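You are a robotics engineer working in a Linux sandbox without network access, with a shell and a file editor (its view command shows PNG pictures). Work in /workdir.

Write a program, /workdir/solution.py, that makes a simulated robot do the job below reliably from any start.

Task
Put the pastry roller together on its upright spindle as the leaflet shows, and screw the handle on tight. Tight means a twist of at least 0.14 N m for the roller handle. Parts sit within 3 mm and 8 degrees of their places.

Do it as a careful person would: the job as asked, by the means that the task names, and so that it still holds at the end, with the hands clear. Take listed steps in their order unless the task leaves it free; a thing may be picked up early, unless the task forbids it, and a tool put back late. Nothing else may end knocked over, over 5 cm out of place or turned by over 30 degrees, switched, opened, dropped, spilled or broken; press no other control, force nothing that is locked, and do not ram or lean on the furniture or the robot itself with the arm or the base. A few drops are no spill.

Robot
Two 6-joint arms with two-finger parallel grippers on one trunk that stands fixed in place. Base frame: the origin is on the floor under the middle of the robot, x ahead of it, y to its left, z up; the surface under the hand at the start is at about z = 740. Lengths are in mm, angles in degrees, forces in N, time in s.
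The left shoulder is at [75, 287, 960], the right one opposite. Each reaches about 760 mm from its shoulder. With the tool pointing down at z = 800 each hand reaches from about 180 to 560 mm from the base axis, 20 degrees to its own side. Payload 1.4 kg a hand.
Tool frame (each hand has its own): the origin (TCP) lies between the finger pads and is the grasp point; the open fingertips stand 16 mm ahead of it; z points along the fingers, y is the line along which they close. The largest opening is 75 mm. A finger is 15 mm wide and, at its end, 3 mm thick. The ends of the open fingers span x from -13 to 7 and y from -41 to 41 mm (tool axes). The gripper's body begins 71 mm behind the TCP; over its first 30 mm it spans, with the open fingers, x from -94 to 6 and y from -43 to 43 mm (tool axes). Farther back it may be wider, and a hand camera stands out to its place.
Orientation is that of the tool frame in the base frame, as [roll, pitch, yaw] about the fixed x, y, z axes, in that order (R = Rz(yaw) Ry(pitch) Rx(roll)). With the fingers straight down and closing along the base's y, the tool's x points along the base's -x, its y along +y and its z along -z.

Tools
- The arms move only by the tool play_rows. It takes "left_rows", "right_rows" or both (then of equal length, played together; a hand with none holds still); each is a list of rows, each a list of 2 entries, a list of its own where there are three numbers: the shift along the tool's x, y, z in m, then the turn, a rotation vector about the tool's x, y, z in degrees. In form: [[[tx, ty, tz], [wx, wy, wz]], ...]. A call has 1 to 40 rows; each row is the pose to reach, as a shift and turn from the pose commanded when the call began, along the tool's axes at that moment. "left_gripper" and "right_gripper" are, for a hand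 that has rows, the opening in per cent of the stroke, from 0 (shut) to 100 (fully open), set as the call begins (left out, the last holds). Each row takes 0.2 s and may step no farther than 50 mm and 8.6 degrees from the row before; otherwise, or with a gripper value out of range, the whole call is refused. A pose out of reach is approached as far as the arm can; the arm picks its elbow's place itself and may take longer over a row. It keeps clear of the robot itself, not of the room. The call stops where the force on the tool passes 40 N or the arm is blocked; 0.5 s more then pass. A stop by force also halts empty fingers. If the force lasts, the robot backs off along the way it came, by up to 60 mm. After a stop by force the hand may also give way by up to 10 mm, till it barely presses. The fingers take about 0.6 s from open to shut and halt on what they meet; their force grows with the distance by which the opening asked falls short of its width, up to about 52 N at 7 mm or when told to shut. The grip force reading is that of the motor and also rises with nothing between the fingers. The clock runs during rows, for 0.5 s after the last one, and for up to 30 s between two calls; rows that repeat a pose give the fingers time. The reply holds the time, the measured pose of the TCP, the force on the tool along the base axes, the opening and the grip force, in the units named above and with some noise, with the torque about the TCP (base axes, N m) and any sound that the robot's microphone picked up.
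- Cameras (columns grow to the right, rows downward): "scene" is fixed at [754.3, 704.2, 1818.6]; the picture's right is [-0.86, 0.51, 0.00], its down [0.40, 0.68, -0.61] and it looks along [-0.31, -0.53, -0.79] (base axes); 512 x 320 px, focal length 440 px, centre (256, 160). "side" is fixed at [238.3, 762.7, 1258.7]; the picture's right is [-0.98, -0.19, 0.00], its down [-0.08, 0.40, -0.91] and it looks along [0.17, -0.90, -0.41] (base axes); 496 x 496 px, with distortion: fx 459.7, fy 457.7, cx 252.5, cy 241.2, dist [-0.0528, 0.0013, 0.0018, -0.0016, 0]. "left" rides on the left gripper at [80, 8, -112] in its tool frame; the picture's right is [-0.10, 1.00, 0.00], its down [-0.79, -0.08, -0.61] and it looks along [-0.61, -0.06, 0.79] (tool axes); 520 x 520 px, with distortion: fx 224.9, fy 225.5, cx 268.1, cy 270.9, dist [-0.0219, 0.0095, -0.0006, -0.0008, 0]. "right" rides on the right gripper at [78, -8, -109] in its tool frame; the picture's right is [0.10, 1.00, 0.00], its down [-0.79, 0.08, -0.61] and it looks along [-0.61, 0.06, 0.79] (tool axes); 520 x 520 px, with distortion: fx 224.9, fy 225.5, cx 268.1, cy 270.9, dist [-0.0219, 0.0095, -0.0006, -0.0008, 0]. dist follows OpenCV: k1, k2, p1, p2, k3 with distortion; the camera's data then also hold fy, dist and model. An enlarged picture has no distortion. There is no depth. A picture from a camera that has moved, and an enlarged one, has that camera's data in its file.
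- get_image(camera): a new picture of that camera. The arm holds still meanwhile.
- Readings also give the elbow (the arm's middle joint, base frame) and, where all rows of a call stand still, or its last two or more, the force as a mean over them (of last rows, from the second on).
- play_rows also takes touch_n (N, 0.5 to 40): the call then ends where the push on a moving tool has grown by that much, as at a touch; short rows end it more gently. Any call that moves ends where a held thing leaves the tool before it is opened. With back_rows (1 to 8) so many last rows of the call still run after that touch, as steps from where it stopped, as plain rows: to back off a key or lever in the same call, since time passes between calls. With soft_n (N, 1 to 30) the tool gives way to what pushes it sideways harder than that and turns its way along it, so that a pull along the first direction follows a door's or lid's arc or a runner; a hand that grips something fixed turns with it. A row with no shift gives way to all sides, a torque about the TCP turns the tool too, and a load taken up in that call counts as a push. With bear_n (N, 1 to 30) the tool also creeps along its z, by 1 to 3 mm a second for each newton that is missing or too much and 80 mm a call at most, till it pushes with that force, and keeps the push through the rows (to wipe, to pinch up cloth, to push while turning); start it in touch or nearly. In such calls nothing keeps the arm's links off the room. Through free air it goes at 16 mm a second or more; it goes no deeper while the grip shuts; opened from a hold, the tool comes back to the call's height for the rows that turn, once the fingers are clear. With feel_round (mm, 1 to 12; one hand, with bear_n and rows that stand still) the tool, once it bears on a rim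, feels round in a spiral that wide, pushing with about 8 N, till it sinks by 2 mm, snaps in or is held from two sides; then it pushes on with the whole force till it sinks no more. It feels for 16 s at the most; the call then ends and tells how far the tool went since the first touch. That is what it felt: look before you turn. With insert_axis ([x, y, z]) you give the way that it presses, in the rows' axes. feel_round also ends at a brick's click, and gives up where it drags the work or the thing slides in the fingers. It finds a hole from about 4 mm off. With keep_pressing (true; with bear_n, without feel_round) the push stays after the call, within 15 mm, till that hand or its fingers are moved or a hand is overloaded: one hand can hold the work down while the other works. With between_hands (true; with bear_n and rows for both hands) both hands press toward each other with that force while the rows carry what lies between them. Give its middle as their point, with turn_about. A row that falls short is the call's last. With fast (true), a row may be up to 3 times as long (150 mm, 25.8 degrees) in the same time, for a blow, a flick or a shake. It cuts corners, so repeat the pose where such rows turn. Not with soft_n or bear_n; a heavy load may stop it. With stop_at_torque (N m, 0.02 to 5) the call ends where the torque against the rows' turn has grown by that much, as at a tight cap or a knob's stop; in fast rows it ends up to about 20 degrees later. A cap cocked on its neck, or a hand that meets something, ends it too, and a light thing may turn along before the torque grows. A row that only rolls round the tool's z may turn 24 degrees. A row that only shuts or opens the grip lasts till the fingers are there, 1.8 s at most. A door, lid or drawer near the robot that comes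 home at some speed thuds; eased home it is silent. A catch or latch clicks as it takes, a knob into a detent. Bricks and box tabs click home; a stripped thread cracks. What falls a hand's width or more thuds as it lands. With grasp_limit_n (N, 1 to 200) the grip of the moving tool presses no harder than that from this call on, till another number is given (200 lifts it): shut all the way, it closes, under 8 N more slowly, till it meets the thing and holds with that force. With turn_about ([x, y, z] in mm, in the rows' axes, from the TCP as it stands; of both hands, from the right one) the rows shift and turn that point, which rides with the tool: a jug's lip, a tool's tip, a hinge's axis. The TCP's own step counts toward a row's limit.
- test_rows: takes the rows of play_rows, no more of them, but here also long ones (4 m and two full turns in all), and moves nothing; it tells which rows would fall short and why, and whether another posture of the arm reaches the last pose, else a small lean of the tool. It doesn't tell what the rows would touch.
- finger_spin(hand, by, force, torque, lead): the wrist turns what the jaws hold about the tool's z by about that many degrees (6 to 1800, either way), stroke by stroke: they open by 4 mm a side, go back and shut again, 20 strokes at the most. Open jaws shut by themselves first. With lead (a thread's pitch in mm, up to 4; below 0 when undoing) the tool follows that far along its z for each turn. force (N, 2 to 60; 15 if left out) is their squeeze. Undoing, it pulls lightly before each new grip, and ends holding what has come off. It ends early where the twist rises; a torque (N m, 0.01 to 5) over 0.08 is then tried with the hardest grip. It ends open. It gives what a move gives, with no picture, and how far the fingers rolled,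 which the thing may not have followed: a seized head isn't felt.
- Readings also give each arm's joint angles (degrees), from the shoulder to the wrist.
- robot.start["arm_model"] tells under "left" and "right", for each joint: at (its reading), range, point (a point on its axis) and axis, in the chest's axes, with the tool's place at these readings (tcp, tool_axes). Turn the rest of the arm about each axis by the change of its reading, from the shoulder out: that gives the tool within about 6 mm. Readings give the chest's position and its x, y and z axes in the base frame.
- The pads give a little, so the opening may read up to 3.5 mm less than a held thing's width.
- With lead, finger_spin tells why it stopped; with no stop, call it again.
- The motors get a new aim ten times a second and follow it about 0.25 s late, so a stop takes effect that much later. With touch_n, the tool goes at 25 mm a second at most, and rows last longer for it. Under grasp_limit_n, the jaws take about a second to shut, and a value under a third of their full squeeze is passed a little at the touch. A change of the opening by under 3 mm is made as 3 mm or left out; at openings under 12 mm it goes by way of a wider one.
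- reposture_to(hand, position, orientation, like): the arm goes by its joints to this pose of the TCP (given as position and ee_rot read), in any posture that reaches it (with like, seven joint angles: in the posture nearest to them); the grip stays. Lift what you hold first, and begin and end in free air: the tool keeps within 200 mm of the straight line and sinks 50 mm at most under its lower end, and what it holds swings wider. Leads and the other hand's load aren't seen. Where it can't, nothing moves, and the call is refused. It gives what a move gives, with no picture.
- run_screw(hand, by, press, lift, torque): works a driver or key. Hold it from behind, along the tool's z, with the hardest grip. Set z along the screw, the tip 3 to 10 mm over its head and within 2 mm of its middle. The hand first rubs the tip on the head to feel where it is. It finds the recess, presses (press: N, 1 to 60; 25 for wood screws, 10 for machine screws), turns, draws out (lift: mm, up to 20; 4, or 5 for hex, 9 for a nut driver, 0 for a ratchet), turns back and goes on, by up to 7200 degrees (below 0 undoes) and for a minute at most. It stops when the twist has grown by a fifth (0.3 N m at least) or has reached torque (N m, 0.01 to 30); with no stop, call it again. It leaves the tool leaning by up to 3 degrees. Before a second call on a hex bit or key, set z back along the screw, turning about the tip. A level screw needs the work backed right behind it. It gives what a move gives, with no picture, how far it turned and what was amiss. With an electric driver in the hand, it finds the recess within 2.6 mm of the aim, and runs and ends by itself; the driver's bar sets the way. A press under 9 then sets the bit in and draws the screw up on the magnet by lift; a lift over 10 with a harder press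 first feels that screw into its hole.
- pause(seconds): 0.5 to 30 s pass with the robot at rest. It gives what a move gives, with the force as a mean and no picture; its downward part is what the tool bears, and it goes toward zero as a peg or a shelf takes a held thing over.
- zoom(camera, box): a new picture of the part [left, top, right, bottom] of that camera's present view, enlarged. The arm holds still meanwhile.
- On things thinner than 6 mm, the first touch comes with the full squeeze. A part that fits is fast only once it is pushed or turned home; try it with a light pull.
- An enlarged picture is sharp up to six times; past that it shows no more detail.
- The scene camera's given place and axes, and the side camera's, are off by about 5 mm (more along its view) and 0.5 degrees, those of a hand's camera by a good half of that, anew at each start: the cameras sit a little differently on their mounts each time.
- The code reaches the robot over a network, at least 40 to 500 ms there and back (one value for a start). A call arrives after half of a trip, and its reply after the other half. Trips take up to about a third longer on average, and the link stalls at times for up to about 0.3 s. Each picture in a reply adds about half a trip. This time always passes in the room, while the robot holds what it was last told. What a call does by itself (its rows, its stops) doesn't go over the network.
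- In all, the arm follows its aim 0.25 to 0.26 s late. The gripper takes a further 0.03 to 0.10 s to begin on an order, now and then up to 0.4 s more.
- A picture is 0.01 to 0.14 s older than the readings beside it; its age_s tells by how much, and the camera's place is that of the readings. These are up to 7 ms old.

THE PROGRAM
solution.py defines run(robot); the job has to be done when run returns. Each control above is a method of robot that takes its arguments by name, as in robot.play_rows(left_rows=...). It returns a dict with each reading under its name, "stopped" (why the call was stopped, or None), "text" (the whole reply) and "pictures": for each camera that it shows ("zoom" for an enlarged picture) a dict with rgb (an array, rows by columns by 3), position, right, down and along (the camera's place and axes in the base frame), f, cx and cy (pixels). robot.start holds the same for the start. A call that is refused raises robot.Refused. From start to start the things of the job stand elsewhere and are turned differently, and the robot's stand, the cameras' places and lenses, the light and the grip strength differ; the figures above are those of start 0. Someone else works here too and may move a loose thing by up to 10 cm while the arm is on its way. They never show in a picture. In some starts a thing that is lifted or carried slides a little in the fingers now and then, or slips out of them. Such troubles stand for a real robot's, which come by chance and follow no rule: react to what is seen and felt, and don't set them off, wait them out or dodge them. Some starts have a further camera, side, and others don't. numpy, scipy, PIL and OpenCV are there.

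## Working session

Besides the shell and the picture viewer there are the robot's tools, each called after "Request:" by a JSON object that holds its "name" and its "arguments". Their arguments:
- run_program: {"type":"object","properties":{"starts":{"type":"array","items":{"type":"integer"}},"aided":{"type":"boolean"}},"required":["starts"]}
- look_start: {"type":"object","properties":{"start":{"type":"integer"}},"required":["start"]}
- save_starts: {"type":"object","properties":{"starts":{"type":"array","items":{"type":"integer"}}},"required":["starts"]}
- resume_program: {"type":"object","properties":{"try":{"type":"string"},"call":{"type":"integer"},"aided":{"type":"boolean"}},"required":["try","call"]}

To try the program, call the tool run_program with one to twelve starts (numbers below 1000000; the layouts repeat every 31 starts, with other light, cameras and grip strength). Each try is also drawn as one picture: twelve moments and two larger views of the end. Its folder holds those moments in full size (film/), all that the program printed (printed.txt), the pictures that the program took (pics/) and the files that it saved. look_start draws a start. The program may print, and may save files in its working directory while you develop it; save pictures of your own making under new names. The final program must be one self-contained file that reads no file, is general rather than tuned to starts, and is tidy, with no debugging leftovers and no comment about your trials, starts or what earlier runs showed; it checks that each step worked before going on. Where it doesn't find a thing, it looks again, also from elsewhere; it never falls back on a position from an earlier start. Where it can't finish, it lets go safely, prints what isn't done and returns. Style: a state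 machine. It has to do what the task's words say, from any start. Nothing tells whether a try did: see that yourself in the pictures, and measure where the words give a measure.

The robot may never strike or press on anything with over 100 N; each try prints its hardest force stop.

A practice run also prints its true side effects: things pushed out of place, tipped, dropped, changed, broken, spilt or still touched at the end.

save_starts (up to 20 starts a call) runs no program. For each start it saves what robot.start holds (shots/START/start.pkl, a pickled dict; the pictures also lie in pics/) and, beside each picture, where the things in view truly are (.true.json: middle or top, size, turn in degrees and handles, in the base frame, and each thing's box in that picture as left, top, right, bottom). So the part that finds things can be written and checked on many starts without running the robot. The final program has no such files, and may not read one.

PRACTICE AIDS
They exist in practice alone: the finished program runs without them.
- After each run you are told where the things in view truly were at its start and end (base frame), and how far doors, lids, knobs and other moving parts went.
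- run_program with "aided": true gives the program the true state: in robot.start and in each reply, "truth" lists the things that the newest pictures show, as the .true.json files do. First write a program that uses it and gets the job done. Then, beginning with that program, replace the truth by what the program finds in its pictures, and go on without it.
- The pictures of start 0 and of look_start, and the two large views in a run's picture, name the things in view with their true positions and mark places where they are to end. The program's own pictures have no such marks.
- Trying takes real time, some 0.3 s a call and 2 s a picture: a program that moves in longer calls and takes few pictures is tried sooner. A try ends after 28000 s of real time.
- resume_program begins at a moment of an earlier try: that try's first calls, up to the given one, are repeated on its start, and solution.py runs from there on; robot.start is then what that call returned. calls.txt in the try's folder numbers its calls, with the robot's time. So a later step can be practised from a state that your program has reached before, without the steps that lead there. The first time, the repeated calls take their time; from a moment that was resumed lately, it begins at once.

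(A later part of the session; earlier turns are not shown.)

```bash
cd /workdir/dev; ls; wc -l src/*.py spy.py; cat src/a_geom.py src/b_view.py src/b_zoom.py
```

```text
build.sh
c3.py
camerr.py
col.py
col2.py
common.py
det0.py
ed.py
kp.py
lib0.py
m1.png
m2.png
o1.txt
o2.txt
obs.pkl
p1.py
p2.py
p3.py
p4.py
p5.py
p6.py
p7.py
p8.py
p9.py
poseerr.pkl
q1.py
q2.py
q3.py
q4.py
q5.py
show.py
sol.py
sol_old.py
spy.py
src
src_v3
src_v4
stat1.py
stat2.py
t10.py
t11.py
t12.py
t13.py
t14.py
t15.py
t16.py
t17.py
t18.py
t19.py
t20.py
t21.py
t22.py
t23.py
t24.py
t25.py
t26.py
t27.py
t28.py
t29.py
t3.py
t30.py
t31.py
t32.py
t33.py
t34.py
t35.py
t36.py
t37.py
t38.py
t39.py
t4.py
t40.py
t5.py
t6.py
t7.py
t8.py
t9.py
t_ik.py
  160 src/a_geom.py
  213 src/b_view.py
  217 src/b_zoom.py
  175 src/c_arm.py
  160 src/d_survey.py
  181 src/e_room.py
  200 src/f_plan.py
  528 src/g_job.py
  137 spy.py
 1971 total
"""Assemble the pastry roller on its upright spindle and screw its handle tight.

Lengths are in mm, angles in degrees and forces in N.  A pose is a pair (point, axes).
"""
from copy import copy
from dataclasses import dataclass, field
from functools import lru_cache, partial
from itertools import combinations, product

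import cv2
import numpy as np
from scipy import ndimage
from scipy.optimize import least_squares, linear_sum_assignment, nnls
from scipy.spatial.transform import Rotation

# ---------------------------------------------------------------------------- the job

TABLE = 740.0
UP = np.array([0.0, 0.0, 1.0])


@dataclass(frozen=True)
class Kind:
    """A sort of part: its outer size and the colour by which it is told."""
    name: str
    colour: str
    radius: float
    height: float


CRIMPER = Kind("crimping wheel", "brass", 26.0, 12.0)
SPIKED = Kind("spiked wheel", "pale", 26.0, 12.0)
LONG = Kind("long spacer", "blue", 11.0, 18.0)
SHORT = Kind("short spacer", "red", 11.0, 10.0)
COLLAR = Kind("end collar", "pale", 13.0, 9.0)
HANDLE = Kind("roller handle", "orange", 15.0, 75.0)
PLATE = Kind("spindle plate", "navy", 60.0, 8.0)

# The leaflet's order on the spindle, from the bottom up.
LEAFLET = (CRIMPER, LONG, SPIKED, SHORT, SPIKED, SHORT, SPIKED, LONG, CRIMPER, COLLAR, HANDLE)

SEAT = TABLE + 83.0       # where the first wheel rests
SHOULDER = TABLE + 208.0  # where the plain shaft ends and its thread begins
TIP = TABLE + 218.0
SHAFT_RADIUS, FERRULE_RADIUS = 5.0, 13.94

FINGERTIP = np.array([7.0, 0.0, 16.0])  # midway between the fingers' near corners, tool axes
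LENS = np.array([80.0, 0.0, -111.0])    # about where the hand's camera is


def top_of(stack):
    """The height to which some parts reach on the spindle."""
    return SEAT + sum(kind.height for kind in stack)


# ---------------------------------------------------------------------------- geometry


def unit(v):
    return np.asarray(v, float) / np.linalg.norm(v, axis=-1, keepdims=True)


def turn(vector):
    """The rotation matrix of a rotation vector."""
    return cv2.Rodrigues(np.radians(np.asarray(vector, float)))[0]


def turn_vector(matrix):
    return Rotation.from_matrix(matrix).as_rotvec(degrees=True)


def turn_between(a, b):
    """The least rotation that takes direction a to direction b."""
    axis = np.cross(a, b)
    size = np.linalg.norm(axis)
    return turn(axis / max(size, 1e-9) * np.degrees(np.arctan2(size, np.dot(a, b))))


def angle_between(a, b):
    return np.degrees(np.arccos(np.clip(np.dot(unit(a), unit(b)), -1, 1)))


def heading(v):
    return np.degrees(np.arctan2(v[1], v[0]))


def level_direction(yaw):
    return np.array([np.cos(np.radians(yaw)), np.sin(np.radians(yaw)), 0.0])


def wrap(angle, period=360.0):
    return (angle + period / 2) % period - period / 2


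def flat_distance(a, b):
    return np.linalg.norm(np.asarray(a)[..., :2] - np.asarray(b)[..., :2], axis=-1)


def hand_axes(yaw, lean):
    """Tool axes with the fingers leaning from the plumb line toward yaw and closing level."""
    return turn([0, 0, yaw]) @ turn([0, 180 - lean, 0])


def between(a, b, step=30.0, swing=6.0):
    """Poses along the straight way from pose a to pose b, without a itself."""
    shift, spin = b[0] - a[0], turn_vector(b[1] @ a[1].T)
    n = int(max(1, np.ceil(np.linalg.norm(shift) / step), np.ceil(np.linalg.norm(spin) / swing)))
    return [(a[0] + shift * k / n, turn(spin * k / n) @ a[1]) for k in range(1, n + 1)]


# ---------------------------------------------------------------------------- the arm's build

UPPER_ARM, FOREARM, WRIST_LINK = 264.0, 252.25, 74.0
SHOULDER_OUT, ELBOW_BEND = 20.0, 13.76
WRIST = np.array([-44.1, 0.0, -166.3])  # where the last two axes cross, in the tool frame
RANGES = np.array([[-148, 173], [-88, 118], [2, 175], [-88, 88], [2, 178], [-118, 118]], float)


def arm_root(side):
    """The first joint's axis at shoulder height; side is 1 for left and -1 for right."""
    return np.array([60.0, 300.0 * side, 960.0])


def arm_chain(side, q):
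    """Shoulder, elbow and both wrist points, and the tool's axes, for joint angles q."""
    swing = turn([0, 0, -side * q[0]])
    slope = np.radians([90, q[1], q[1] + q[2] - ELBOW_BEND, q[1] + q[2] + q[3]])
    links = np.c_[np.sin(slope), np.zeros(4), np.cos(slope)]
    links *= np.array([SHOULDER_OUT, UPPER_ARM, FOREARM, WRIST_LINK])[:, None]
    axes = (swing @ turn([0, np.degrees(slope[3]), 0]) @ turn([side * (90 - q[4]), 0, 0])
            @ turn([0, 0, -side * q[5]]))
    return arm_root(side) + np.cumsum(links, axis=0) @ swing.T, axes


def forward(side, q):
    points, axes = arm_chain(side, q)
    return points[3] - axes @ WRIST, axes


def inverse(side, pose):
    """Joint angles for a pose, and by how much the arm could still stretch there."""
    wrist = pose[0] + pose[1] @ WRIST - arm_root(side)
    swing = heading(wrist)
    axes = turn([0, 0, -swing]) @ pose[1]
    pitch = np.arctan2(axes[0, 2], axes[2, 2]) % (2 * np.pi)
    splay = -np.degrees(np.arcsin(np.clip(axes[1, 2], -1, 1)))
    roll = heading((turn([-splay, 0, 0]) @ turn([0, -np.degrees(pitch), 0]) @ axes)[:, 0])
    out = np.hypot(wrist[0], wrist[1]) - SHOULDER_OUT - WRIST_LINK * np.sin(pitch)
    rise = wrist[2] - WRIST_LINK * np.cos(pitch)
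    span = np.hypot(out, rise)
    fold = np.arccos(np.clip((span ** 2 - UPPER_ARM ** 2 - FOREARM ** 2)
                             / (2 * UPPER_ARM * FOREARM), -1, 1))
    lift = np.arctan2(out, rise) - np.arctan2(FOREARM * np.sin(fold),
                                              UPPER_ARM + FOREARM * np.cos(fold))
    lift, fold, pitch = np.degrees([lift, fold, pitch])
    q = [-side * swing, lift, fold + ELBOW_BEND, pitch - lift - fold - ELBOW_BEND,
         90 - side * splay, -side * roll]
    return np.array(q), UPPER_ARM + FOREARM - span


# ---------------------------------------------------------------------------- pictures


class View:
    """A picture with its lens and the camera's pose."""

    def __init__(self, picture, arm=None, wood=None):
        self.rgb = picture["rgb"]
        self.focal = np.array([picture["f"], picture.get("fy", picture["f"])], float)
        self.centre = np.array([picture["cx"], picture["cy"]], float)
        self.dist = np.array(picture.get("dist", np.zeros(5)), float)
        self.origin = np.array(picture["position"], float)
        self.axes = np.array([picture["right"], picture["down"], picture["along"]], float).T
        self.size = np.array(self.rgb.shape[1::-1])
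        self.given, self.arm = (self.origin, self.axes), arm
        if arm:
            point, axes = arm.read
            self.given = (self.origin - point) @ axes, axes.T @ self.axes
            self.ride(arm.q)
        logs = np.log(cv2.GaussianBlur(self.rgb.astype(np.float32), (0, 0), 0.8) + 6)
        tint = np.dstack([logs[..., 0] - logs[..., 1], logs[..., 2] - logs[..., 1], logs[..., 1]])
        self.wood = wood_tint(tint) if wood is None else wood
        self.tint = tint - self.wood  # redness, blueness and lightness against the table's wood

    def ride(self, q):
        """Put a hand's camera where its arm truly holds it at joint readings q."""
        point, axes = self.arm.pose_at(q)
        self.q, self.axes = q, axes @ self.given[1]
        self.origin = point + axes @ (self.given[0] + self.arm.mount)

    def set_errors(self, errors):
        """Mend a fixed camera's given pose by a turn and a shift."""
        self.origin, self.axes = self.given[0] + errors[3:], turn(errors[:3]) @ self.given[1]

    def pixels(self, points):
        local = (np.asarray(points, float) - self.origin) @ self.axes
        x, y = np.moveaxis(local[..., :2] / np.maximum(local[..., 2:], 1.0), -1, 0)
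        k1, k2, p1, p2, k3 = self.dist
        r2 = np.minimum(x * x + y * y, 4.0)
        gain = 1 + r2 * (k1 + r2 * (k2 + r2 * k3))
        bent = np.stack([x * gain + 2 * p1 * x * y + p2 * (r2 + 2 * x * x),
                         y * gain + p1 * (r2 + 2 * y * y) + 2 * p2 * x * y], axis=-1)
        return bent * self.focal + self.centre

    def local_rays(self, pixels):
        plain = (np.asarray(pixels, float).reshape(-1, 1, 2) - self.centre) / self.focal
        plain = cv2.undistortPoints(plain, np.eye(3), self.dist)[:, 0]
        return unit(np.c_[plain, np.ones(len(plain))])

    def rays(self, pixels):
        return self.local_rays(pixels) @ self.axes.T

    def on_level(self, pixels, z):
        """Where the rays through pixels meet the level plane at height z."""
        rays = self.rays(pixels)
        return self.origin + rays * ((z - self.origin[2]) / np.minimum(rays[:, 2:], -1e-3))

    def shows(self, pixels, margin=0):
        return np.all((pixels >= margin) & (pixels <= self.size - 1 - margin), axis=-1)

    def look_up(self, image, points):
        """The values of an image of this view at points in space; zero outside it."""
        pixels = self.pixels(points)
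        at = np.clip(np.round(pixels), 0, self.size - 1).astype(int)
        return image[at[..., 1], at[..., 0]] * self.shows(pixels)

    def mask(self, colour):
        red, blue, light = np.moveaxis(self.tint, -1, 0)
        if colour == "red":
            return grown((red > 0.45) & (light > -2.6)) & (red > 0.3)
        if colour == "blue":
            return grown((red < -0.4) & (blue > 0.7)) & (blue > 0.42)
        if colour == "navy":
            return (red < -0.17) & (blue > 0.27) & (blue < 0.8) & (light < -0.8)
        if colour == "pale":
            bluish = grown((red < -0.33) & (blue > 0.45), 3)
            return (red < -0.06) & (blue > 0.13) & (light > -0.8) & ~bluish
        if colour == "brass":
            return (blue < -0.45) & (red < 0.08 - 0.09 * blue) & (light > -1.4)
        if colour == "orange":
            return (blue < -0.3) & (red >= 0.08 - 0.09 * blue) & (red < 0.5) & (light > -1.6)
        wood = (abs(red) < 0.07) & (abs(blue + 0.05) < 0.17) & (light > -0.9)
        if colour == "wood":
            return wood
        # Wood in any light: its colour deepens in the shade.
        shade = np.clip(-light, 0, None)
        return wood | (abs(red - 0.12 * shade) < 0.06) & (abs(blue + 0.45 * shade) < 0.17) & (shade < 1)


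def grown(mask, by=2):
    return ndimage.binary_dilation(mask, iterations=by)


def wood_tint(tint):
    """The table's own tint in a wide picture, which takes out the camera's colour cast."""
    red, blue, light = np.moveaxis(tint, -1, 0)
    woody = (red > 0.12) & (red < 0.38) & (blue > -0.68) & (blue < -0.25) & (light > 4.2)
    if woody.sum() < 500:
        woody = light > np.median(light)
    return np.median(tint[woody], axis=0)


# ---------------------------------------------------------------------------- finding things


@dataclass(eq=False)
class Thing:
    """A part somewhere: its middle and its axis (a handle's points to its steel end)."""
    kind: Kind
    point: np.ndarray
    axis: np.ndarray


def outlines(mask, least=10):
    """The convex outline of each whole blob in a mask, with the share of it that is filled."""
    mask = cv2.morphologyEx(mask.astype(np.uint8), cv2.MORPH_CLOSE, np.ones((3, 3), np.uint8))
    for contour in cv2.findContours(mask, cv2.RETR_EXTERNAL, cv2.CHAIN_APPROX_SIMPLE)[0]:
        hull = cv2.convexHull(contour)
        area = cv2.contourArea(hull)
        corners = hull[:, 0]
        if area >= least and corners.min() > 0 and np.all(corners < np.array(mask.shape[::-1]) - 1):
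            yield corners.astype(float), cv2.contourArea(contour) / area


def middle_of(outline):
    moments = cv2.moments(outline[:, :2].astype(np.float32))
    if moments["m00"] < 1:
        return outline.mean(axis=0)
    return np.array([moments["m10"] / moments["m00"], moments["m01"] / moments["m00"], outline[0, 2]])


def wood_around(view, wood, outline, gap=9.0):
    """The share of bare table on a line that runs round an outline."""
    middle = middle_of(outline)
    ways = np.array([level_direction(yaw) for yaw in range(0, 360, 12)])
    reach = ((outline - middle) @ ways.T).max(axis=0)
    return view.look_up(wood, middle + ways * (reach[:, None] + gap)).mean()


# What of a lying ring shows in its colour: height of its middle, width, and thickness.
RING_LOOKS = {CRIMPER: (7, 49, 8), SPIKED: (8, 43, 9), LONG: (9, 22, 18), SHORT: (5, 22, 10),
              COLLAR: (7, 25, 5)}


def find_rings(view, wood):
    for kind, (height, width, thickness) in RING_LOOKS.items():
        for corners, _ in outlines(view.mask(kind.colour)):
            outline = view.on_level(corners, TABLE + height)
            middle = middle_of(outline)
            away = (middle - view.origin) * [1, 1, 0]
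            stretch = np.linalg.norm(away) / (view.origin[2] - middle[2])
            across = np.ptp(outline @ np.cross(UP, unit(away))) / width
            along = np.ptp(outline @ unit(away)) / (width + thickness * stretch)
            if (stretch < 4 and 0.72 < across < 1.3 and 0.62 < along < 1.35
                    and wood_around(view, wood, outline) > 0.55):
                yield Thing(kind, np.r_[middle[:2], TABLE + kind.height / 2], UP)


def find_plates(view, wood):
    for corners, _ in outlines(view.mask("navy"), 60):
        outline = view.on_level(corners, TABLE + 6)
        middle, sides, yaw = cv2.minAreaRect(outline[:, :2].astype(np.float32))
        if (100 < max(sides) < 150 and 65 < min(sides) < 110
                and wood_around(view, wood, outline) > 0.45):
            yield Thing(PLATE, np.r_[middle, TABLE + 4],
                        level_direction(yaw + (90 if sides[1] > sides[0] else 0)))


def handle_body(middle, axis):
    """The corners of the wooden part of a handle that lies on one of its six faces."""
    side = np.cross(UP, axis)
    six = np.radians(np.arange(0, 360, 60))
    section = HANDLE.radius * (np.outer(np.cos(six), side) + np.outer(np.sin(six), UP))
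    return middle + np.r_[section - 37.5 * axis, section + 27.5 * axis]


def overlap(a, b):
    """Intersection over union of the convex hulls of two sets of pixels."""
    a, b = (cv2.convexHull(p.astype(np.float32)) for p in (a, b))
    both = cv2.intersectConvexConvex(a, b)[0]
    return both / (cv2.contourArea(a) + cv2.contourArea(b) - both + 1e-6)


def find_handles(view, wood):
    pale = cv2.blur(view.mask("pale").astype(np.float32), (3, 3))
    for corners, filled in outlines(view.mask("orange"), 40):
        outline = view.on_level(corners, TABLE + 14)
        middle = middle_of(outline)
        if filled < 0.7 or not 45 < np.ptp(outline, axis=0).max() < 160:
            continue
        fit, yaw = max((overlap(corners, view.pixels(handle_body(
            middle + 5 * level_direction(yaw), level_direction(yaw)))), yaw)
            for yaw in range(0, 180, 5))
        if fit < 0.6 or wood_around(view, wood, outline) < 0.65:
            continue
        ends = level_direction(yaw) * [[1], [-1]]
        cap = np.array(list(product((34, 38, 42), (-7, 0, 7), (0, 6, 11))), float)
        steel = [view.look_up(pale, middle + cap @ [end, np.cross(UP, end), UP]).mean() for end in ends]
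        axis = ends[np.argmax(steel)]
        yield Thing(HANDLE, middle + 5 * axis, axis * max(np.ptp(steel), 0.01))


def find_things(view):
    """All that looks like a part lying on the table in a wide picture."""
    wood = view.mask("shaded wood")
    handles = list(find_handles(view, wood))
    caps = [h.point + end * 32 * unit(h.axis) for h in handles for end in (1, -1)]
    rings = [ring for ring in find_rings(view, wood)
             if ring.kind is not COLLAR or all(flat_distance(ring.point, cap) > 17 for cap in caps)]
    return [thing for thing in rings + handles + list(find_plates(view, wood))
            if 100 < thing.point[0] < 900 and abs(thing.point[1]) < 650]


# ---------------------------------------------------------------------------- close looks
# A shape is an array of short pieces of edge, each five points in space.

CLEAR, FAINT = 0.56, 0.45  # the strength of a fit that needs no second try, and the least one
ALONG_PIECE = np.linspace(-0.4, 0.4, 5)


def arc(frame, radius, z, middle=0.0, span=360.0):
    """An arc round a frame's z axis; its angle counts from the frame's x axis."""
    count = int(np.clip(np.radians(span) * radius / 3.5, 3, 14))
    steps = (np.arange(count)[:, None] + 0.5 + ALONG_PIECE) / count - 0.5
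    angle = np.radians(middle + span * steps)
    local = np.dstack([radius * np.cos(angle), radius * np.sin(angle), np.full(angle.shape, z)])
    return frame[0] + local @ frame[1].T


def stroke(frame, a, b, count):
    steps = (np.arange(count)[:, None] + 0.5 + ALONG_PIECE) / count
    return frame[0] + (np.array(a) + steps[..., None] * np.subtract(b, a)) @ frame[1].T


def walls(view, frame, radius, low, high, count):
    """The two lines along which a cylinder's wall turns out of sight."""
    x = radius ** 2 / ((view.origin - frame[0]) @ frame[1][:, 0])
    y = np.sqrt(radius ** 2 - x ** 2)
    return np.concatenate([stroke(frame, (x, way * y, low), (x, way * y, high), count)
                           for way in (1, -1)])


def facing(view, point, axis):
    """A frame at a point with z along an axis and x toward the camera."""
    y = unit(np.cross(axis, view.origin - point))
    return point, np.array([np.cross(y, axis), y, axis]).T


def ring_shape(view, kind, point, axis):
    frame, top = facing(view, point, axis), kind.height / 2
    if kind is CRIMPER:
        parts = [arc(frame, 12.6, top), arc(frame, 13.1, top - 0.5, 0, 180), arc(frame, 5.9, top),
                 arc(frame, 5.3, top - 0.6, 180, 150)]
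    elif kind is SPIKED:
        parts = [arc(frame, 17.8, top), arc(frame, 18.0, 0.2 - top, 0, 80), arc(frame, 5.4, top)]
    else:
        parts = [arc(frame, kind.radius - 0.5, top), arc(frame, kind.radius, top - 0.5, 0, 170),
                 arc(frame, kind.radius, 0.3 - top, 0, 160), arc(frame, 6.0, top),
                 arc(frame, 5.3, top - 0.7, 180, 150),
                 walls(view, frame, kind.radius, 1 - top, top - 1, int(kind.height / 3))]
    return np.concatenate(parts)


def collar_shape(view, top, axis):
    """The end collar, seen from about its own height."""
    frame = facing(view, top, axis)
    return np.concatenate([arc(frame, COLLAR.radius, z, 0, 170) for z in (-0.5, -8.6)]
                          + [walls(view, frame, COLLAR.radius, -8, -1, 8)])


def tip_shape(view, point, axis, stack):
    """The spindle's threaded tip, with the bare shaft or the top of the stack below it."""
    frame, top = facing(view, point, axis), top_of(stack) - TIP
    if COLLAR in stack:
        return np.concatenate([arc(frame, 3.0, 0, 0, 160), walls(view, frame, 3.7, -7.5, -2.5, 3),
                               collar_shape(view, point + top * axis, axis)])
    low = max(top + 2, -36)
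    parts = [arc(frame, 3.0, 0), arc(frame, SHAFT_RADIUS, -9.2, 0, 170), arc(frame, 3.95, -8, 0, 120),
             walls(view, frame, 3.95, -7, -2, 2), walls(view, frame, SHAFT_RADIUS, low, -10, int(-low / 6))]
    if top > -35:
        parts.append(arc(frame, 12.6 if stack[-1] is CRIMPER else stack[-1].radius - 0.5, top, 0, 280))
    return np.concatenate(parts)


def ferrule_shape(view, foot, axis):
    """The handle's steel end; the axis points from its foot into the handle."""
    frame = facing(view, foot, axis)
    return np.concatenate([arc(frame, FERRULE_RADIUS, z, 0, 170) for z in (0.45, 9.8)]
                          + [walls(view, frame, FERRULE_RADIUS, 1, 9, 8)])


def handle_shape(view, point, axis, face):
    """A handle's steel end and its long edges; face is the way one of its six faces looks."""
    frame = facing(view, point + HANDLE.height / 2 * axis, -axis)
    parts = [ferrule_shape(view, frame[0], -axis)]
    for corner in heading(face @ frame[1]) + np.arange(30, 360, 60):
        if abs(wrap(corner)) < 110:
            x, y, _ = HANDLE.radius * level_direction(corner)
            parts.append(stroke(frame, (x, y, 13), (x, y, 66 if x > 7 else 36), 8))
    return np.concatenate(parts)


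def finger_shape(pose, gap):
    outline = [(-14, 0, 6.5), (-5, 0, 16), (7, 0, 16), (7, 1.5, 16), (7, 4.2, 6)]
    corners = [(np.array(outline) + [0, gap / 2, 0]) * [1, way, 1] for way in (1, -1)]
    return np.concatenate([stroke(pose, a, b, count) for side in corners
                           for a, b, count in zip(side, side[1:], (2, 4, 2, 4))])


def edge_strength(view, blur, pixels, normals):
    """How clearly, from 0 to 1, the picture has an edge along each piece."""
    image = cv2.GaussianBlur(np.sqrt(view.rgb.astype(np.float32)), (0, 0), blur)
    at = pixels.reshape(len(pixels), -1, 2).astype(np.float32)
    slope = sum(cv2.remap(cv2.Sobel(image, -1, 1 - k, k), at, None, cv2.INTER_LINEAR)
                .reshape(*pixels.shape[:3], 3) * normals[..., k, None] for k in (0, 1))
    step = np.linalg.norm(slope.mean(axis=2), axis=-1) * blur / 3.2
    return step / (step + 0.7)


def lattice(spans, halves):
    """All combinations of evenly spaced numbers, so many each side of zero up to a span."""
    steps = [span * np.arange(-half, half + 1) / max(half, 1) for span, half in zip(spans, halves)]
    return np.stack(np.meshgrid(*steps), axis=-1).reshape(-1, len(steps))


def fit_shape(view, shape, reach, distance):
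    """The numbers x for which shape(x) lies best on the picture's edges, and how well it does.

    x holds a shift across, up and along the line of sight, then two turns, then any length
    of the shape's own; reach holds how far each may go.
    """
    reach, x = np.array(reach, float), np.zeros(len(reach))
    scale = view.focal[0] / distance
    for blur, side, share in ((0.45, None, 1.0), (0.25, 0.6, 0.7), (0.14, 0.25, 0.25), (0.12, 0.08, 0.08)):
        pixels = view.pixels(shape(x))
        slopes = np.array([view.pixels(shape(x + one)) - pixels for one in np.eye(len(x))])
        normals = unit(np.gradient(pixels, axis=1))[..., ::-1] * [1, -1]
        blur = max(blur * scale, 0.8)
        if side is None:  # search the whole reach, without the turns
            halves = np.round(reach * np.linalg.norm(slopes, axis=-1).mean(axis=(1, 2)) / scale / 0.7)
            halves[3:5] = 0
            tries = lattice(0.9 * reach, halves)
            strength = np.concatenate([
                edge_strength(view, blur, pixels + np.tensordot(some, slopes, 1), normals).mean(axis=1)
                for some in np.array_split(tries, len(tries) // 4000 + 1)])
        else:  # refine, with each piece moving only across itself
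            spans = np.r_[side, side, share * reach[2:5], np.full(len(x[5:]), side)]
            tries = lattice(spans, [2, 2, 3, 2, 2, 2][:len(x)])
            moves = np.round(tries @ (slopes * normals).sum(axis=-1).mean(axis=-1) * 4).astype(int)
            most = abs(moves).max()
            profiles = edge_strength(view, blur, pixels + np.multiply.outer(
                np.arange(-most, most + 1) / 4, normals), normals)
            strength = np.take_along_axis(profiles, moves + most, axis=0).mean(axis=1)
        best = np.argmax(strength - 0.002 * (((x + tries) / reach) ** 2).sum(axis=1))
        x = x + tries[best]
    return x, strength[best]


def fit_upright(view, shape, point, axis, reach):
    """Fit shape(view, point, axis, ...) near a guess: the point, axis, ... and the fit's strength."""
    sight = unit(point - view.origin)
    across = unit(np.cross(sight, axis))
    ways = np.array([across, np.cross(across, sight), sight])
    turns = np.array([across, np.cross(across, axis)])

    def placed(x):
        return point + x[:3] @ ways, turn(x[3:5] @ turns) @ axis, *x[5:]

    x, strength = fit_shape(view, lambda x: shape(view, *placed(x)), reach,
                            np.linalg.norm(point - view.origin))
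    return *placed(x), strength


def fit_part(view, kind, point, axis, reach, face=UP):
    def shape(view, point, axis):
        return handle_shape(view, point, axis, face) if kind is HANDLE else ring_shape(view, kind, point, axis)

    return fit_upright(view, shape, point, axis, (reach, reach, 10, 5, 3))


def best_fit(view, kind, point, axis, reach, pivot, face=UP):
    """Fit a part and, if that is weak, try again farther round and turned about a pivot."""
    best = fit_part(view, kind, point, axis, reach, face)
    for angle in (0, 8, -8, 16, -16, 26, -26):
        swivel = turn(angle * pivot)
        edge_on = kind is not HANDLE and angle_between(swivel @ axis, view.origin - point) > 83
        if best[2] < CLEAR and not edge_on:
            other = fit_part(view, kind, point, swivel @ axis, max(reach, 11), swivel @ face)
            if other[2] > best[2] + 0.04:
                best = other
    return best


def fit_tip(view, point, reach, stack):
    return fit_upright(view, partial(tip_shape, stack=stack), point, UP, (reach, reach, reach + 2, 0.3, 3))


def weigh_depth(view, seen, expected, trust):
    """The point on the line of sight to seen whose distance lies between that seen and that expected."""
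    share = trust + (1 - trust) * flat_distance(expected, view.origin) / flat_distance(seen, view.origin)
    return view.origin + share * (seen - view.origin)


def fit_joint(view, foot, reach, most):
    """The handle's foot, the gap (up to most) from it down to the collar, and the fit's strength."""
    def shape(view, foot, axis, gap):
        top = foot - (most / 2 + gap) * axis
        return np.concatenate([ferrule_shape(view, foot, axis), collar_shape(view, top, axis)])

    foot, _, gap, strength = fit_upright(view, shape, foot, UP, (reach, reach, reach + 2, 2, 3, most / 2))
    return foot, most / 2 + gap, strength


def colour_on_top(view, kind, point):
    """The colour that shows round the shaft, where the top of a ring should be."""
    frame = facing(view, point, UP)
    points = np.concatenate([arc(frame, radius, kind.height / 2, 0, 220) for radius in (7.5, 8.5, 9.5)])
    return next((colour for colour in ("brass", "blue", "red")
                 if view.look_up(view.mask(colour), points).mean() > 0.4), "pale")


def fit_fingers(view, pose, gap):
    """How far the fingertips show from where they should, and the fit's strength."""
    sight = unit(pose[0] + pose[1] @ FINGERTIP - view.origin)
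    ways = np.array([pose[1][:, 1], np.cross(pose[1][:, 1], sight), sight])
    x, strength = fit_shape(view, lambda x: finger_shape((pose[0] + x @ ways, pose[1]), gap),
                            (8, 8, 16), 146.0)
    return x @ ways, strength
```

```bash
cd /workdir/dev; cat src/c_arm.py src/d_survey.py
```

```text
# ---------------------------------------------------------------------------- the arms

# A joint's aim less its reading, while the joint turns back and while it turns forth.
TRAILING = np.array([[-0.36, -1.9, -1.1, -1.25, -1.1, -0.75], [0.3, 1.3, 1.05, 1.05, 1.1, 0.75]])
MIDWAY = np.array([5.0, 45.0, 80.0, 55.0, 90.0, 5.0])  # a posture in the middle of the arm's reach


class Setback(Exception):
    """A step did not work out; the message says what was seen or felt."""


class Arm:
    """An arm with its calibration, and moves that allow for the friction in its joints."""

    def __init__(self, robot, name):
        self.robot, self.name, self.side = robot, name, 1 if name == "left" else -1
        self.offsets = np.zeros(6)  # zero errors of the joints
        self.shift = np.zeros(3)    # from the arm's given place to its true one
        self.mount = np.zeros(3)    # from the camera's given place to its true one, tool axes
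        self.lag, self.forth = TRAILING.copy(), np.zeros(6, int)
        self.lens = self.wood = self.partner = None
        self.tip = None             # where the spindle's tip was when this arm last put a part on
        self.note(robot.start)
        self.aim, self.aim_known = self.read, False

    def note(self, reply):
        axes = Rotation.from_euler("xyz", reply[self.name + "_ee_rot"], degrees=True).as_matrix()
        self.read = np.array(reply[self.name + "_position"], float), axes
        self.q = inverse(self.side, self.read)[0]
        self.gap = reply[self.name + "_finger_gap"]
        self.twist = reply[self.name + "_ft_torque"][2]
        self.reply = reply

    def set_errors(self, errors):
        """Calibrate by the six joints' zero errors and the TCP's error in the middle of its reach."""
        self.offsets = errors[:6]
        self.shift = errors[6:] + forward(self.side, MIDWAY)[0] - forward(self.side, MIDWAY + errors[:6])[0]

    def pose_at(self, q):
        point, axes = forward(self.side, q + self.offsets)
        return point + self.shift, axes

    @property
    def pose(self):
        return self.pose_at(self.q)

    def raise_by(self, height):
        """Mend the calibration when the hand turns out to be so much higher than thought."""
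        self.shift = self.shift + height * UP
        if self.tip is not None:
            self.tip = self.tip + height * UP

    def bearing(self, point):
        return heading(point - arm_root(self.side))

    def joints_for(self, pose, spare=3.0, slack=2.0):
        """The joint readings that put the tool truly at a pose; None if there are none.

        The joints keep spare degrees from their stops, and the arm some slack to stretch.
        """
        q, stretch = inverse(self.side, (pose[0] - self.shift, pose[1]))
        q = q - self.offsets
        inside = np.all(q > RANGES[:, 0] + spare) and np.all(q < RANGES[:, 1] - spare)
        return q if inside and stretch > slack else None

    def line(self, goal, step, start=None):
        """The joint path along the straight way to a pose."""
        return self.path(between(start or self.pose, goal, step, max(step / 4, 1.0)))

    def path(self, poses):
        path = [self.joints_for(pose, 1.5, 0.7) for pose in poses]
        if any(q is None for q in path):
            raise Setback(f"the {self.name} arm can't reach that way")
        return path

    def play(self, aims, **options):
        """Command a run of poses, and say whether all were played."""
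        steps = [step for a, b in zip([self.aim] + aims, aims) for step in between(a, b, 45.0, 8.0)]
        for first in range(0, len(steps), 40):
            point, axes = self.aim
            rows = [[((p - point) @ axes / 1000).tolist(), turn_vector(axes.T @ r).tolist()]
                    for p, r in steps[first:first + 40]]
            order = {self.name + "_rows": rows}
            if np.abs(rows).max() > 1e-6 and "fall short" in self.robot.test_rows(**order)["text"]:
                raise Setback(f"the {self.name} arm would fall short of a pose")
            self.note(self.robot.play_rows(**order, **options))
            self.aim = steps[first + len(rows) - 1]
            stopped = self.reply["stopped"]
            # A row that falls short ends the call too, but only the reply's text says so.
            if (stopped or "out of reach" in self.reply["text"]
                    or np.linalg.norm(self.aim[0] - self.read[0]) > 45):
                self.aim, self.aim_known = self.read, "now the measured one" in (stopped or "")
                return False
        return True

    def follow(self, path, free=False, **options):
        """Go along a joint path, each joint led by as much as it trails; say whether it got there.

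        A move through free air also shows by how much the joints trail at present.
        """
        aims, last, run = [], self.q, np.zeros(6)
        lag = inverse(self.side, self.aim)[0] - self.q  # a joint that stays put keeps its aim
        for q in path:
            turning = abs(q - last) > 0.02
            forth = np.where(turning, q > last, self.forth).astype(int)
            lag = np.where(turning | (not self.aim_known), self.lag[forth, range(6)], lag)
            if not aims:
                aims.append(forward(self.side, last + lag))
            aims.append(forward(self.side, q + lag))
            run = np.where(forth == self.forth, run, 0) + abs(q - last)
            last, self.forth = q, forth
        done = self.play(aims + [aims[-1]] * min(len(path), 2), **options)
        if done and free and self.aim_known:
            self.lag[self.forth, range(6)] += 0.8 * np.clip(last - self.q, -1, 1) * (run > 1.2)
        return done

    def move(self, path, **options):
        """Follow a path that should be free."""
        if not self.follow(path, free=True, **options):
            raise Setback(f"the {self.name} arm was held up: "
                          f"{self.reply['stopped'] or 'a pose was out of its reach'}")

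    def shift_by(self, shift, step, **options):
        return self.follow(self.line((self.pose[0] + shift, self.pose[1]), step), **options)

    def nudge(self, pose, local, within):
        """Creep up on a nearby pose till a point of the tool is plumb over its place there.

        Each joint only turns on the way that it last went, in which friction has no slack.
        """
        def error(q):
            point, axes = self.pose_at(q)
            return np.r_[point - pose[0] + (axes - pose[1]) @ local,
                         turn_vector(axes @ pose[1].T)] * [1, 1, 0.2, 0.3, 0.3, 0.1]

        for _ in range(4):
            off, ways = error(self.q), np.diag(2.0 * self.forth - 1)
            slopes = np.array([error(self.q + way) - off for way in ways]).T
            steps = nnls(np.r_[slopes, 0.5 * np.eye(6)], np.r_[-off, np.zeros(6)])[0]
            if np.linalg.norm(off[:2]) < within or np.linalg.norm((slopes @ steps)[:2]) < within / 2:
                break
            self.follow([self.q + steps @ ways])
        return np.linalg.norm(error(self.q)[:2])

    def reset_aim(self, q):
        """Command a posture outright, so that the aim is known again."""
        aim = forward(self.side, q)
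        self.robot.reposture_to(
            hand=self.name, position=aim[0].tolist(), like=list(self.reply[self.name + "_joint angles"]),
            orientation=Rotation.from_matrix(aim[1]).as_euler("xyz", degrees=True).tolist())
        self.note(self.robot.pause(seconds=0.8))
        self.aim, self.aim_known = aim, True

    def grip(self, gap, **options):
        """Set the fingers to an opening, with the arm at rest."""
        opening = {self.name + "_gripper": float(np.clip(gap / 0.75, 0, 100))}
        self.play([self.aim] * 6, **opening, **options)

    def look(self):
        """A wide picture from the hand's camera."""
        view = View(self.robot.get_image(camera=self.name)["pictures"][self.name], self, self.wood)
        self.lens = copy(view)
        return view

    def zoom(self, points, margin):
        """An enlarged picture that shows some points with a margin round them."""
        self.lens.ride(self.q)
        pixels = self.lens.pixels(points)
        margin *= self.lens.focal[0] / ((np.array(points) - self.lens.origin) @ self.lens.axes[:, 2]).min()
        half = np.clip(np.ptp(pixels, axis=0).max() / 2 + margin, 44, 255)
        middle = np.clip((pixels.min(axis=0) + pixels.max(axis=0)) / 2, half, self.lens.size - half)
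        reply = self.robot.zoom(camera=self.name, box=np.r_[middle - half, middle + half].tolist())
        return View(reply["pictures"]["zoom"], self, self.wood)


# ---------------------------------------------------------------------------- the survey

# How large errors are likely to be: an arm's joints and its TCP; a fixed camera's axes and place.
ARM_SPREAD = (0.5, 0.6, 0.6, 3.0, 2.5, 2.5, 2.5, 2.5, 2.5)
CAMERA_SPREAD = (0.5, 0.5, 0.5, 6.0, 6.0, 6.0)


class Sighting:
    """A thing seen in one view, kept as a ray so that it follows the view's corrections."""

    def __init__(self, view, thing):
        self.view, self.kind, self.axis, self.z = view, thing.kind, thing.axis, thing.point[2]
        self.ray = unit((thing.point - view.origin) @ view.axes)

    @property
    def point(self):
        ray = self.view.axes @ self.ray
        return self.view.origin + ray * (self.z - self.view.origin[2]) / min(ray[2], -0.05)

    def miss(self, point):
        """How far from this sighting a point would show, in pixels."""
        return (unit((point - self.view.origin) @ self.view.axes) - self.ray) * self.view.focal[0]


def sightings_in(views):
    return [Sighting(view, thing) for view in views for thing in find_things(view)]


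def remount(views):
    """Let the views from the hands follow a change of their arms' calibration."""
    for view in views:
        if view.arm:
            view.ride(view.q)


def rough_errors(arm, sightings):
    """The wrist errors, on a coarse grid, at which most sightings of a kind fall together."""
    seen = [s for s in sightings if s.view.arm in (arm, None)]

    def sight_lines(errors):
        arm.set_errors(errors)
        remount({s.view for s in seen})
        return np.reshape([(s.view.origin - s.z * UP, s.view.axes @ s.ray) for s in seen], (-1, 2, 3))

    grid = np.pad(lattice([7.5, 6, 6], [5, 4, 4]), ((0, 0), (3, 3)))
    lines = sight_lines(np.zeros(9))
    lines = lines + np.tensordot(grid, [sight_lines(one) - lines for one in np.eye(9)], 1)
    places = lines[:, :, 0] - lines[:, :, 1] * lines[:, :, 0, 2:] / np.minimum(lines[:, :, 1, 2:], -0.05)
    score = -0.01 * (grid ** 2).sum(axis=1)
    for (i, a), (j, b) in combinations(enumerate(seen), 2):
        if a.kind is b.kind and a.view is not b.view:
            score += np.exp(-0.5 * (flat_distance(places[:, i], places[:, j]) / 16) ** 2)
    return grid[np.argmax(score)]


def gather(sightings, within):
    """Groups of sightings of one thing each, the best supported first."""
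    points = np.array([s.point for s in sightings]).reshape(-1, 3)
    kinds = np.array([s.kind.name for s in sightings])
    apart = np.where(kinds[:, None] == kinds, flat_distance(points[:, None], points), np.inf)
    left, groups = np.ones(len(sightings), bool), []
    while left.any():
        seed = np.argmax((np.exp(-2 * (apart / within) ** 2) * left).sum(axis=1) * left)
        members = left & (apart[seed] < within)
        groups.append([s for s, member in zip(sightings, members) if member])
        left &= ~members
    return groups


def place_of(group):
    return np.median([s.point for s in group], axis=0)


def adjust(errors, views, groups):
    """Refine the errors of arms and fixed cameras so that all views agree on where things are."""
    groups = [group for group in groups if len(group) > 1]
    spreads = [ARM_SPREAD if isinstance(owner, Arm) else CAMERA_SPREAD for owner in errors]
    places = np.array([place_of(group) for group in groups]).reshape(-1, 3)

    def misses(x):
        *parts, flat = np.split(x, np.cumsum([len(spread) for spread in spreads]))
        for owner, part in zip(errors, parts):
            errors[owner] = part
            owner.set_errors(part)
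        remount(views)
        places[:, :2] = flat.reshape(-1, 2)
        seen = [s.miss(place) * (0.4 if s.kind in (PLATE, HANDLE) else 1.0)
                for place, group in zip(places, groups) for s in group]
        return np.r_[0.7 * np.concatenate(parts) / np.concatenate(spreads), np.ravel(seen)]

    start = np.concatenate([*errors.values(), places[:, :2].ravel()])
    misses(least_squares(misses, start, loss="soft_l1", x_scale="jac", ftol=1e-4).x)


def calibrate(arms, views):
    sightings = sightings_in(views)
    errors = {arm: rough_errors(arm, sightings) for arm in arms}
    for arm in arms:
        arm.set_errors(errors[arm])
    remount(views)
    errors.update({view: np.zeros(6) for view in views if not view.arm})
    for within in (35.0, 15.0):
        adjust(errors, views, gather(sightings_in(views), within))


def before_spindle(view, point, spindle):
    """Whether a point shows where the spindle and its stack may stand in a view."""
    shaft = spindle + np.outer(np.linspace(10, TIP - TABLE, 30), UP) - view.origin
    return np.min(np.linalg.norm(np.cross(shaft, unit(point - view.origin)), axis=1)) < 24


def thing_of(group):
    kind, axes = group[0].kind, np.array([s.axis for s in group])
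    if kind is PLATE:
        axes = axes * np.sign(axes @ axes[0])[:, None]
    return Thing(kind, place_of(group), unit(axes.sum(axis=0) + 1e-6 * axes[0]))


def shows_bare(view, thing):
    """Whether a view shows nothing but wood where a thing should be."""
    rim = [thing.point + 0.75 * min(thing.kind.radius, 18) * level_direction(yaw) for yaw in range(0, 360, 30)]
    return view.look_up(view.mask("wood"), rim).mean() > 0.8


def take_stock(views, plate=None):
    """The spindle's plate and all loose things on which the views agree, the best supported first."""
    sightings = sightings_in(views)
    plates = gather([s for s in sightings if s.kind is PLATE], 25.0)
    if plate is None and plates:
        plate = thing_of(plates[0])
    if plate is None:
        return None, []
    loose = [s for s in sightings if s.kind is not PLATE and not before_spindle(s.view, s.point, plate.point)]
    things = []
    for group in gather(loose, 18.0):
        thing = thing_of(group)
        if (len(group) >= min(2, len(views)) and len(group) > sum(shows_bare(view, thing) for view in views)
                and all(room_between(thing, other) > -5 for other in things + [plate])):
            things.append(thing)
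    return plate, things


def distance_to(thing, points):
    """The signed distance of points from a thing that lies on the table."""
    away = np.asarray(points, float) - thing.point
    height = abs(away[..., 2]) - (14.0 if thing.kind is HANDLE else thing.kind.height / 2)
    if thing.kind in (PLATE, HANDLE):
        length, width = (60.0, 40.0) if thing.kind is PLATE else (37.5, 15.0)
        sides = [abs(away @ thing.axis) - length, abs(away @ np.cross(UP, thing.axis)) - width]
    else:
        sides = [np.linalg.norm(away[..., :2], axis=-1) - thing.kind.radius]
    sides = np.array(sides + [height])
    return np.linalg.norm(np.maximum(sides, 0), axis=0) + np.minimum(sides.max(axis=0), 0)


def room_between(a, b):
    """The gap between two things on the table; below zero they would overlap."""
    ends = np.outer([-23, 0, 23], a.axis) if a.kind is HANDLE else np.zeros((1, 3))
    gap = distance_to(b, (a.point + ends) * [1, 1, 0] + b.point[2] * UP)
    return gap.min() - a.kind.radius
```

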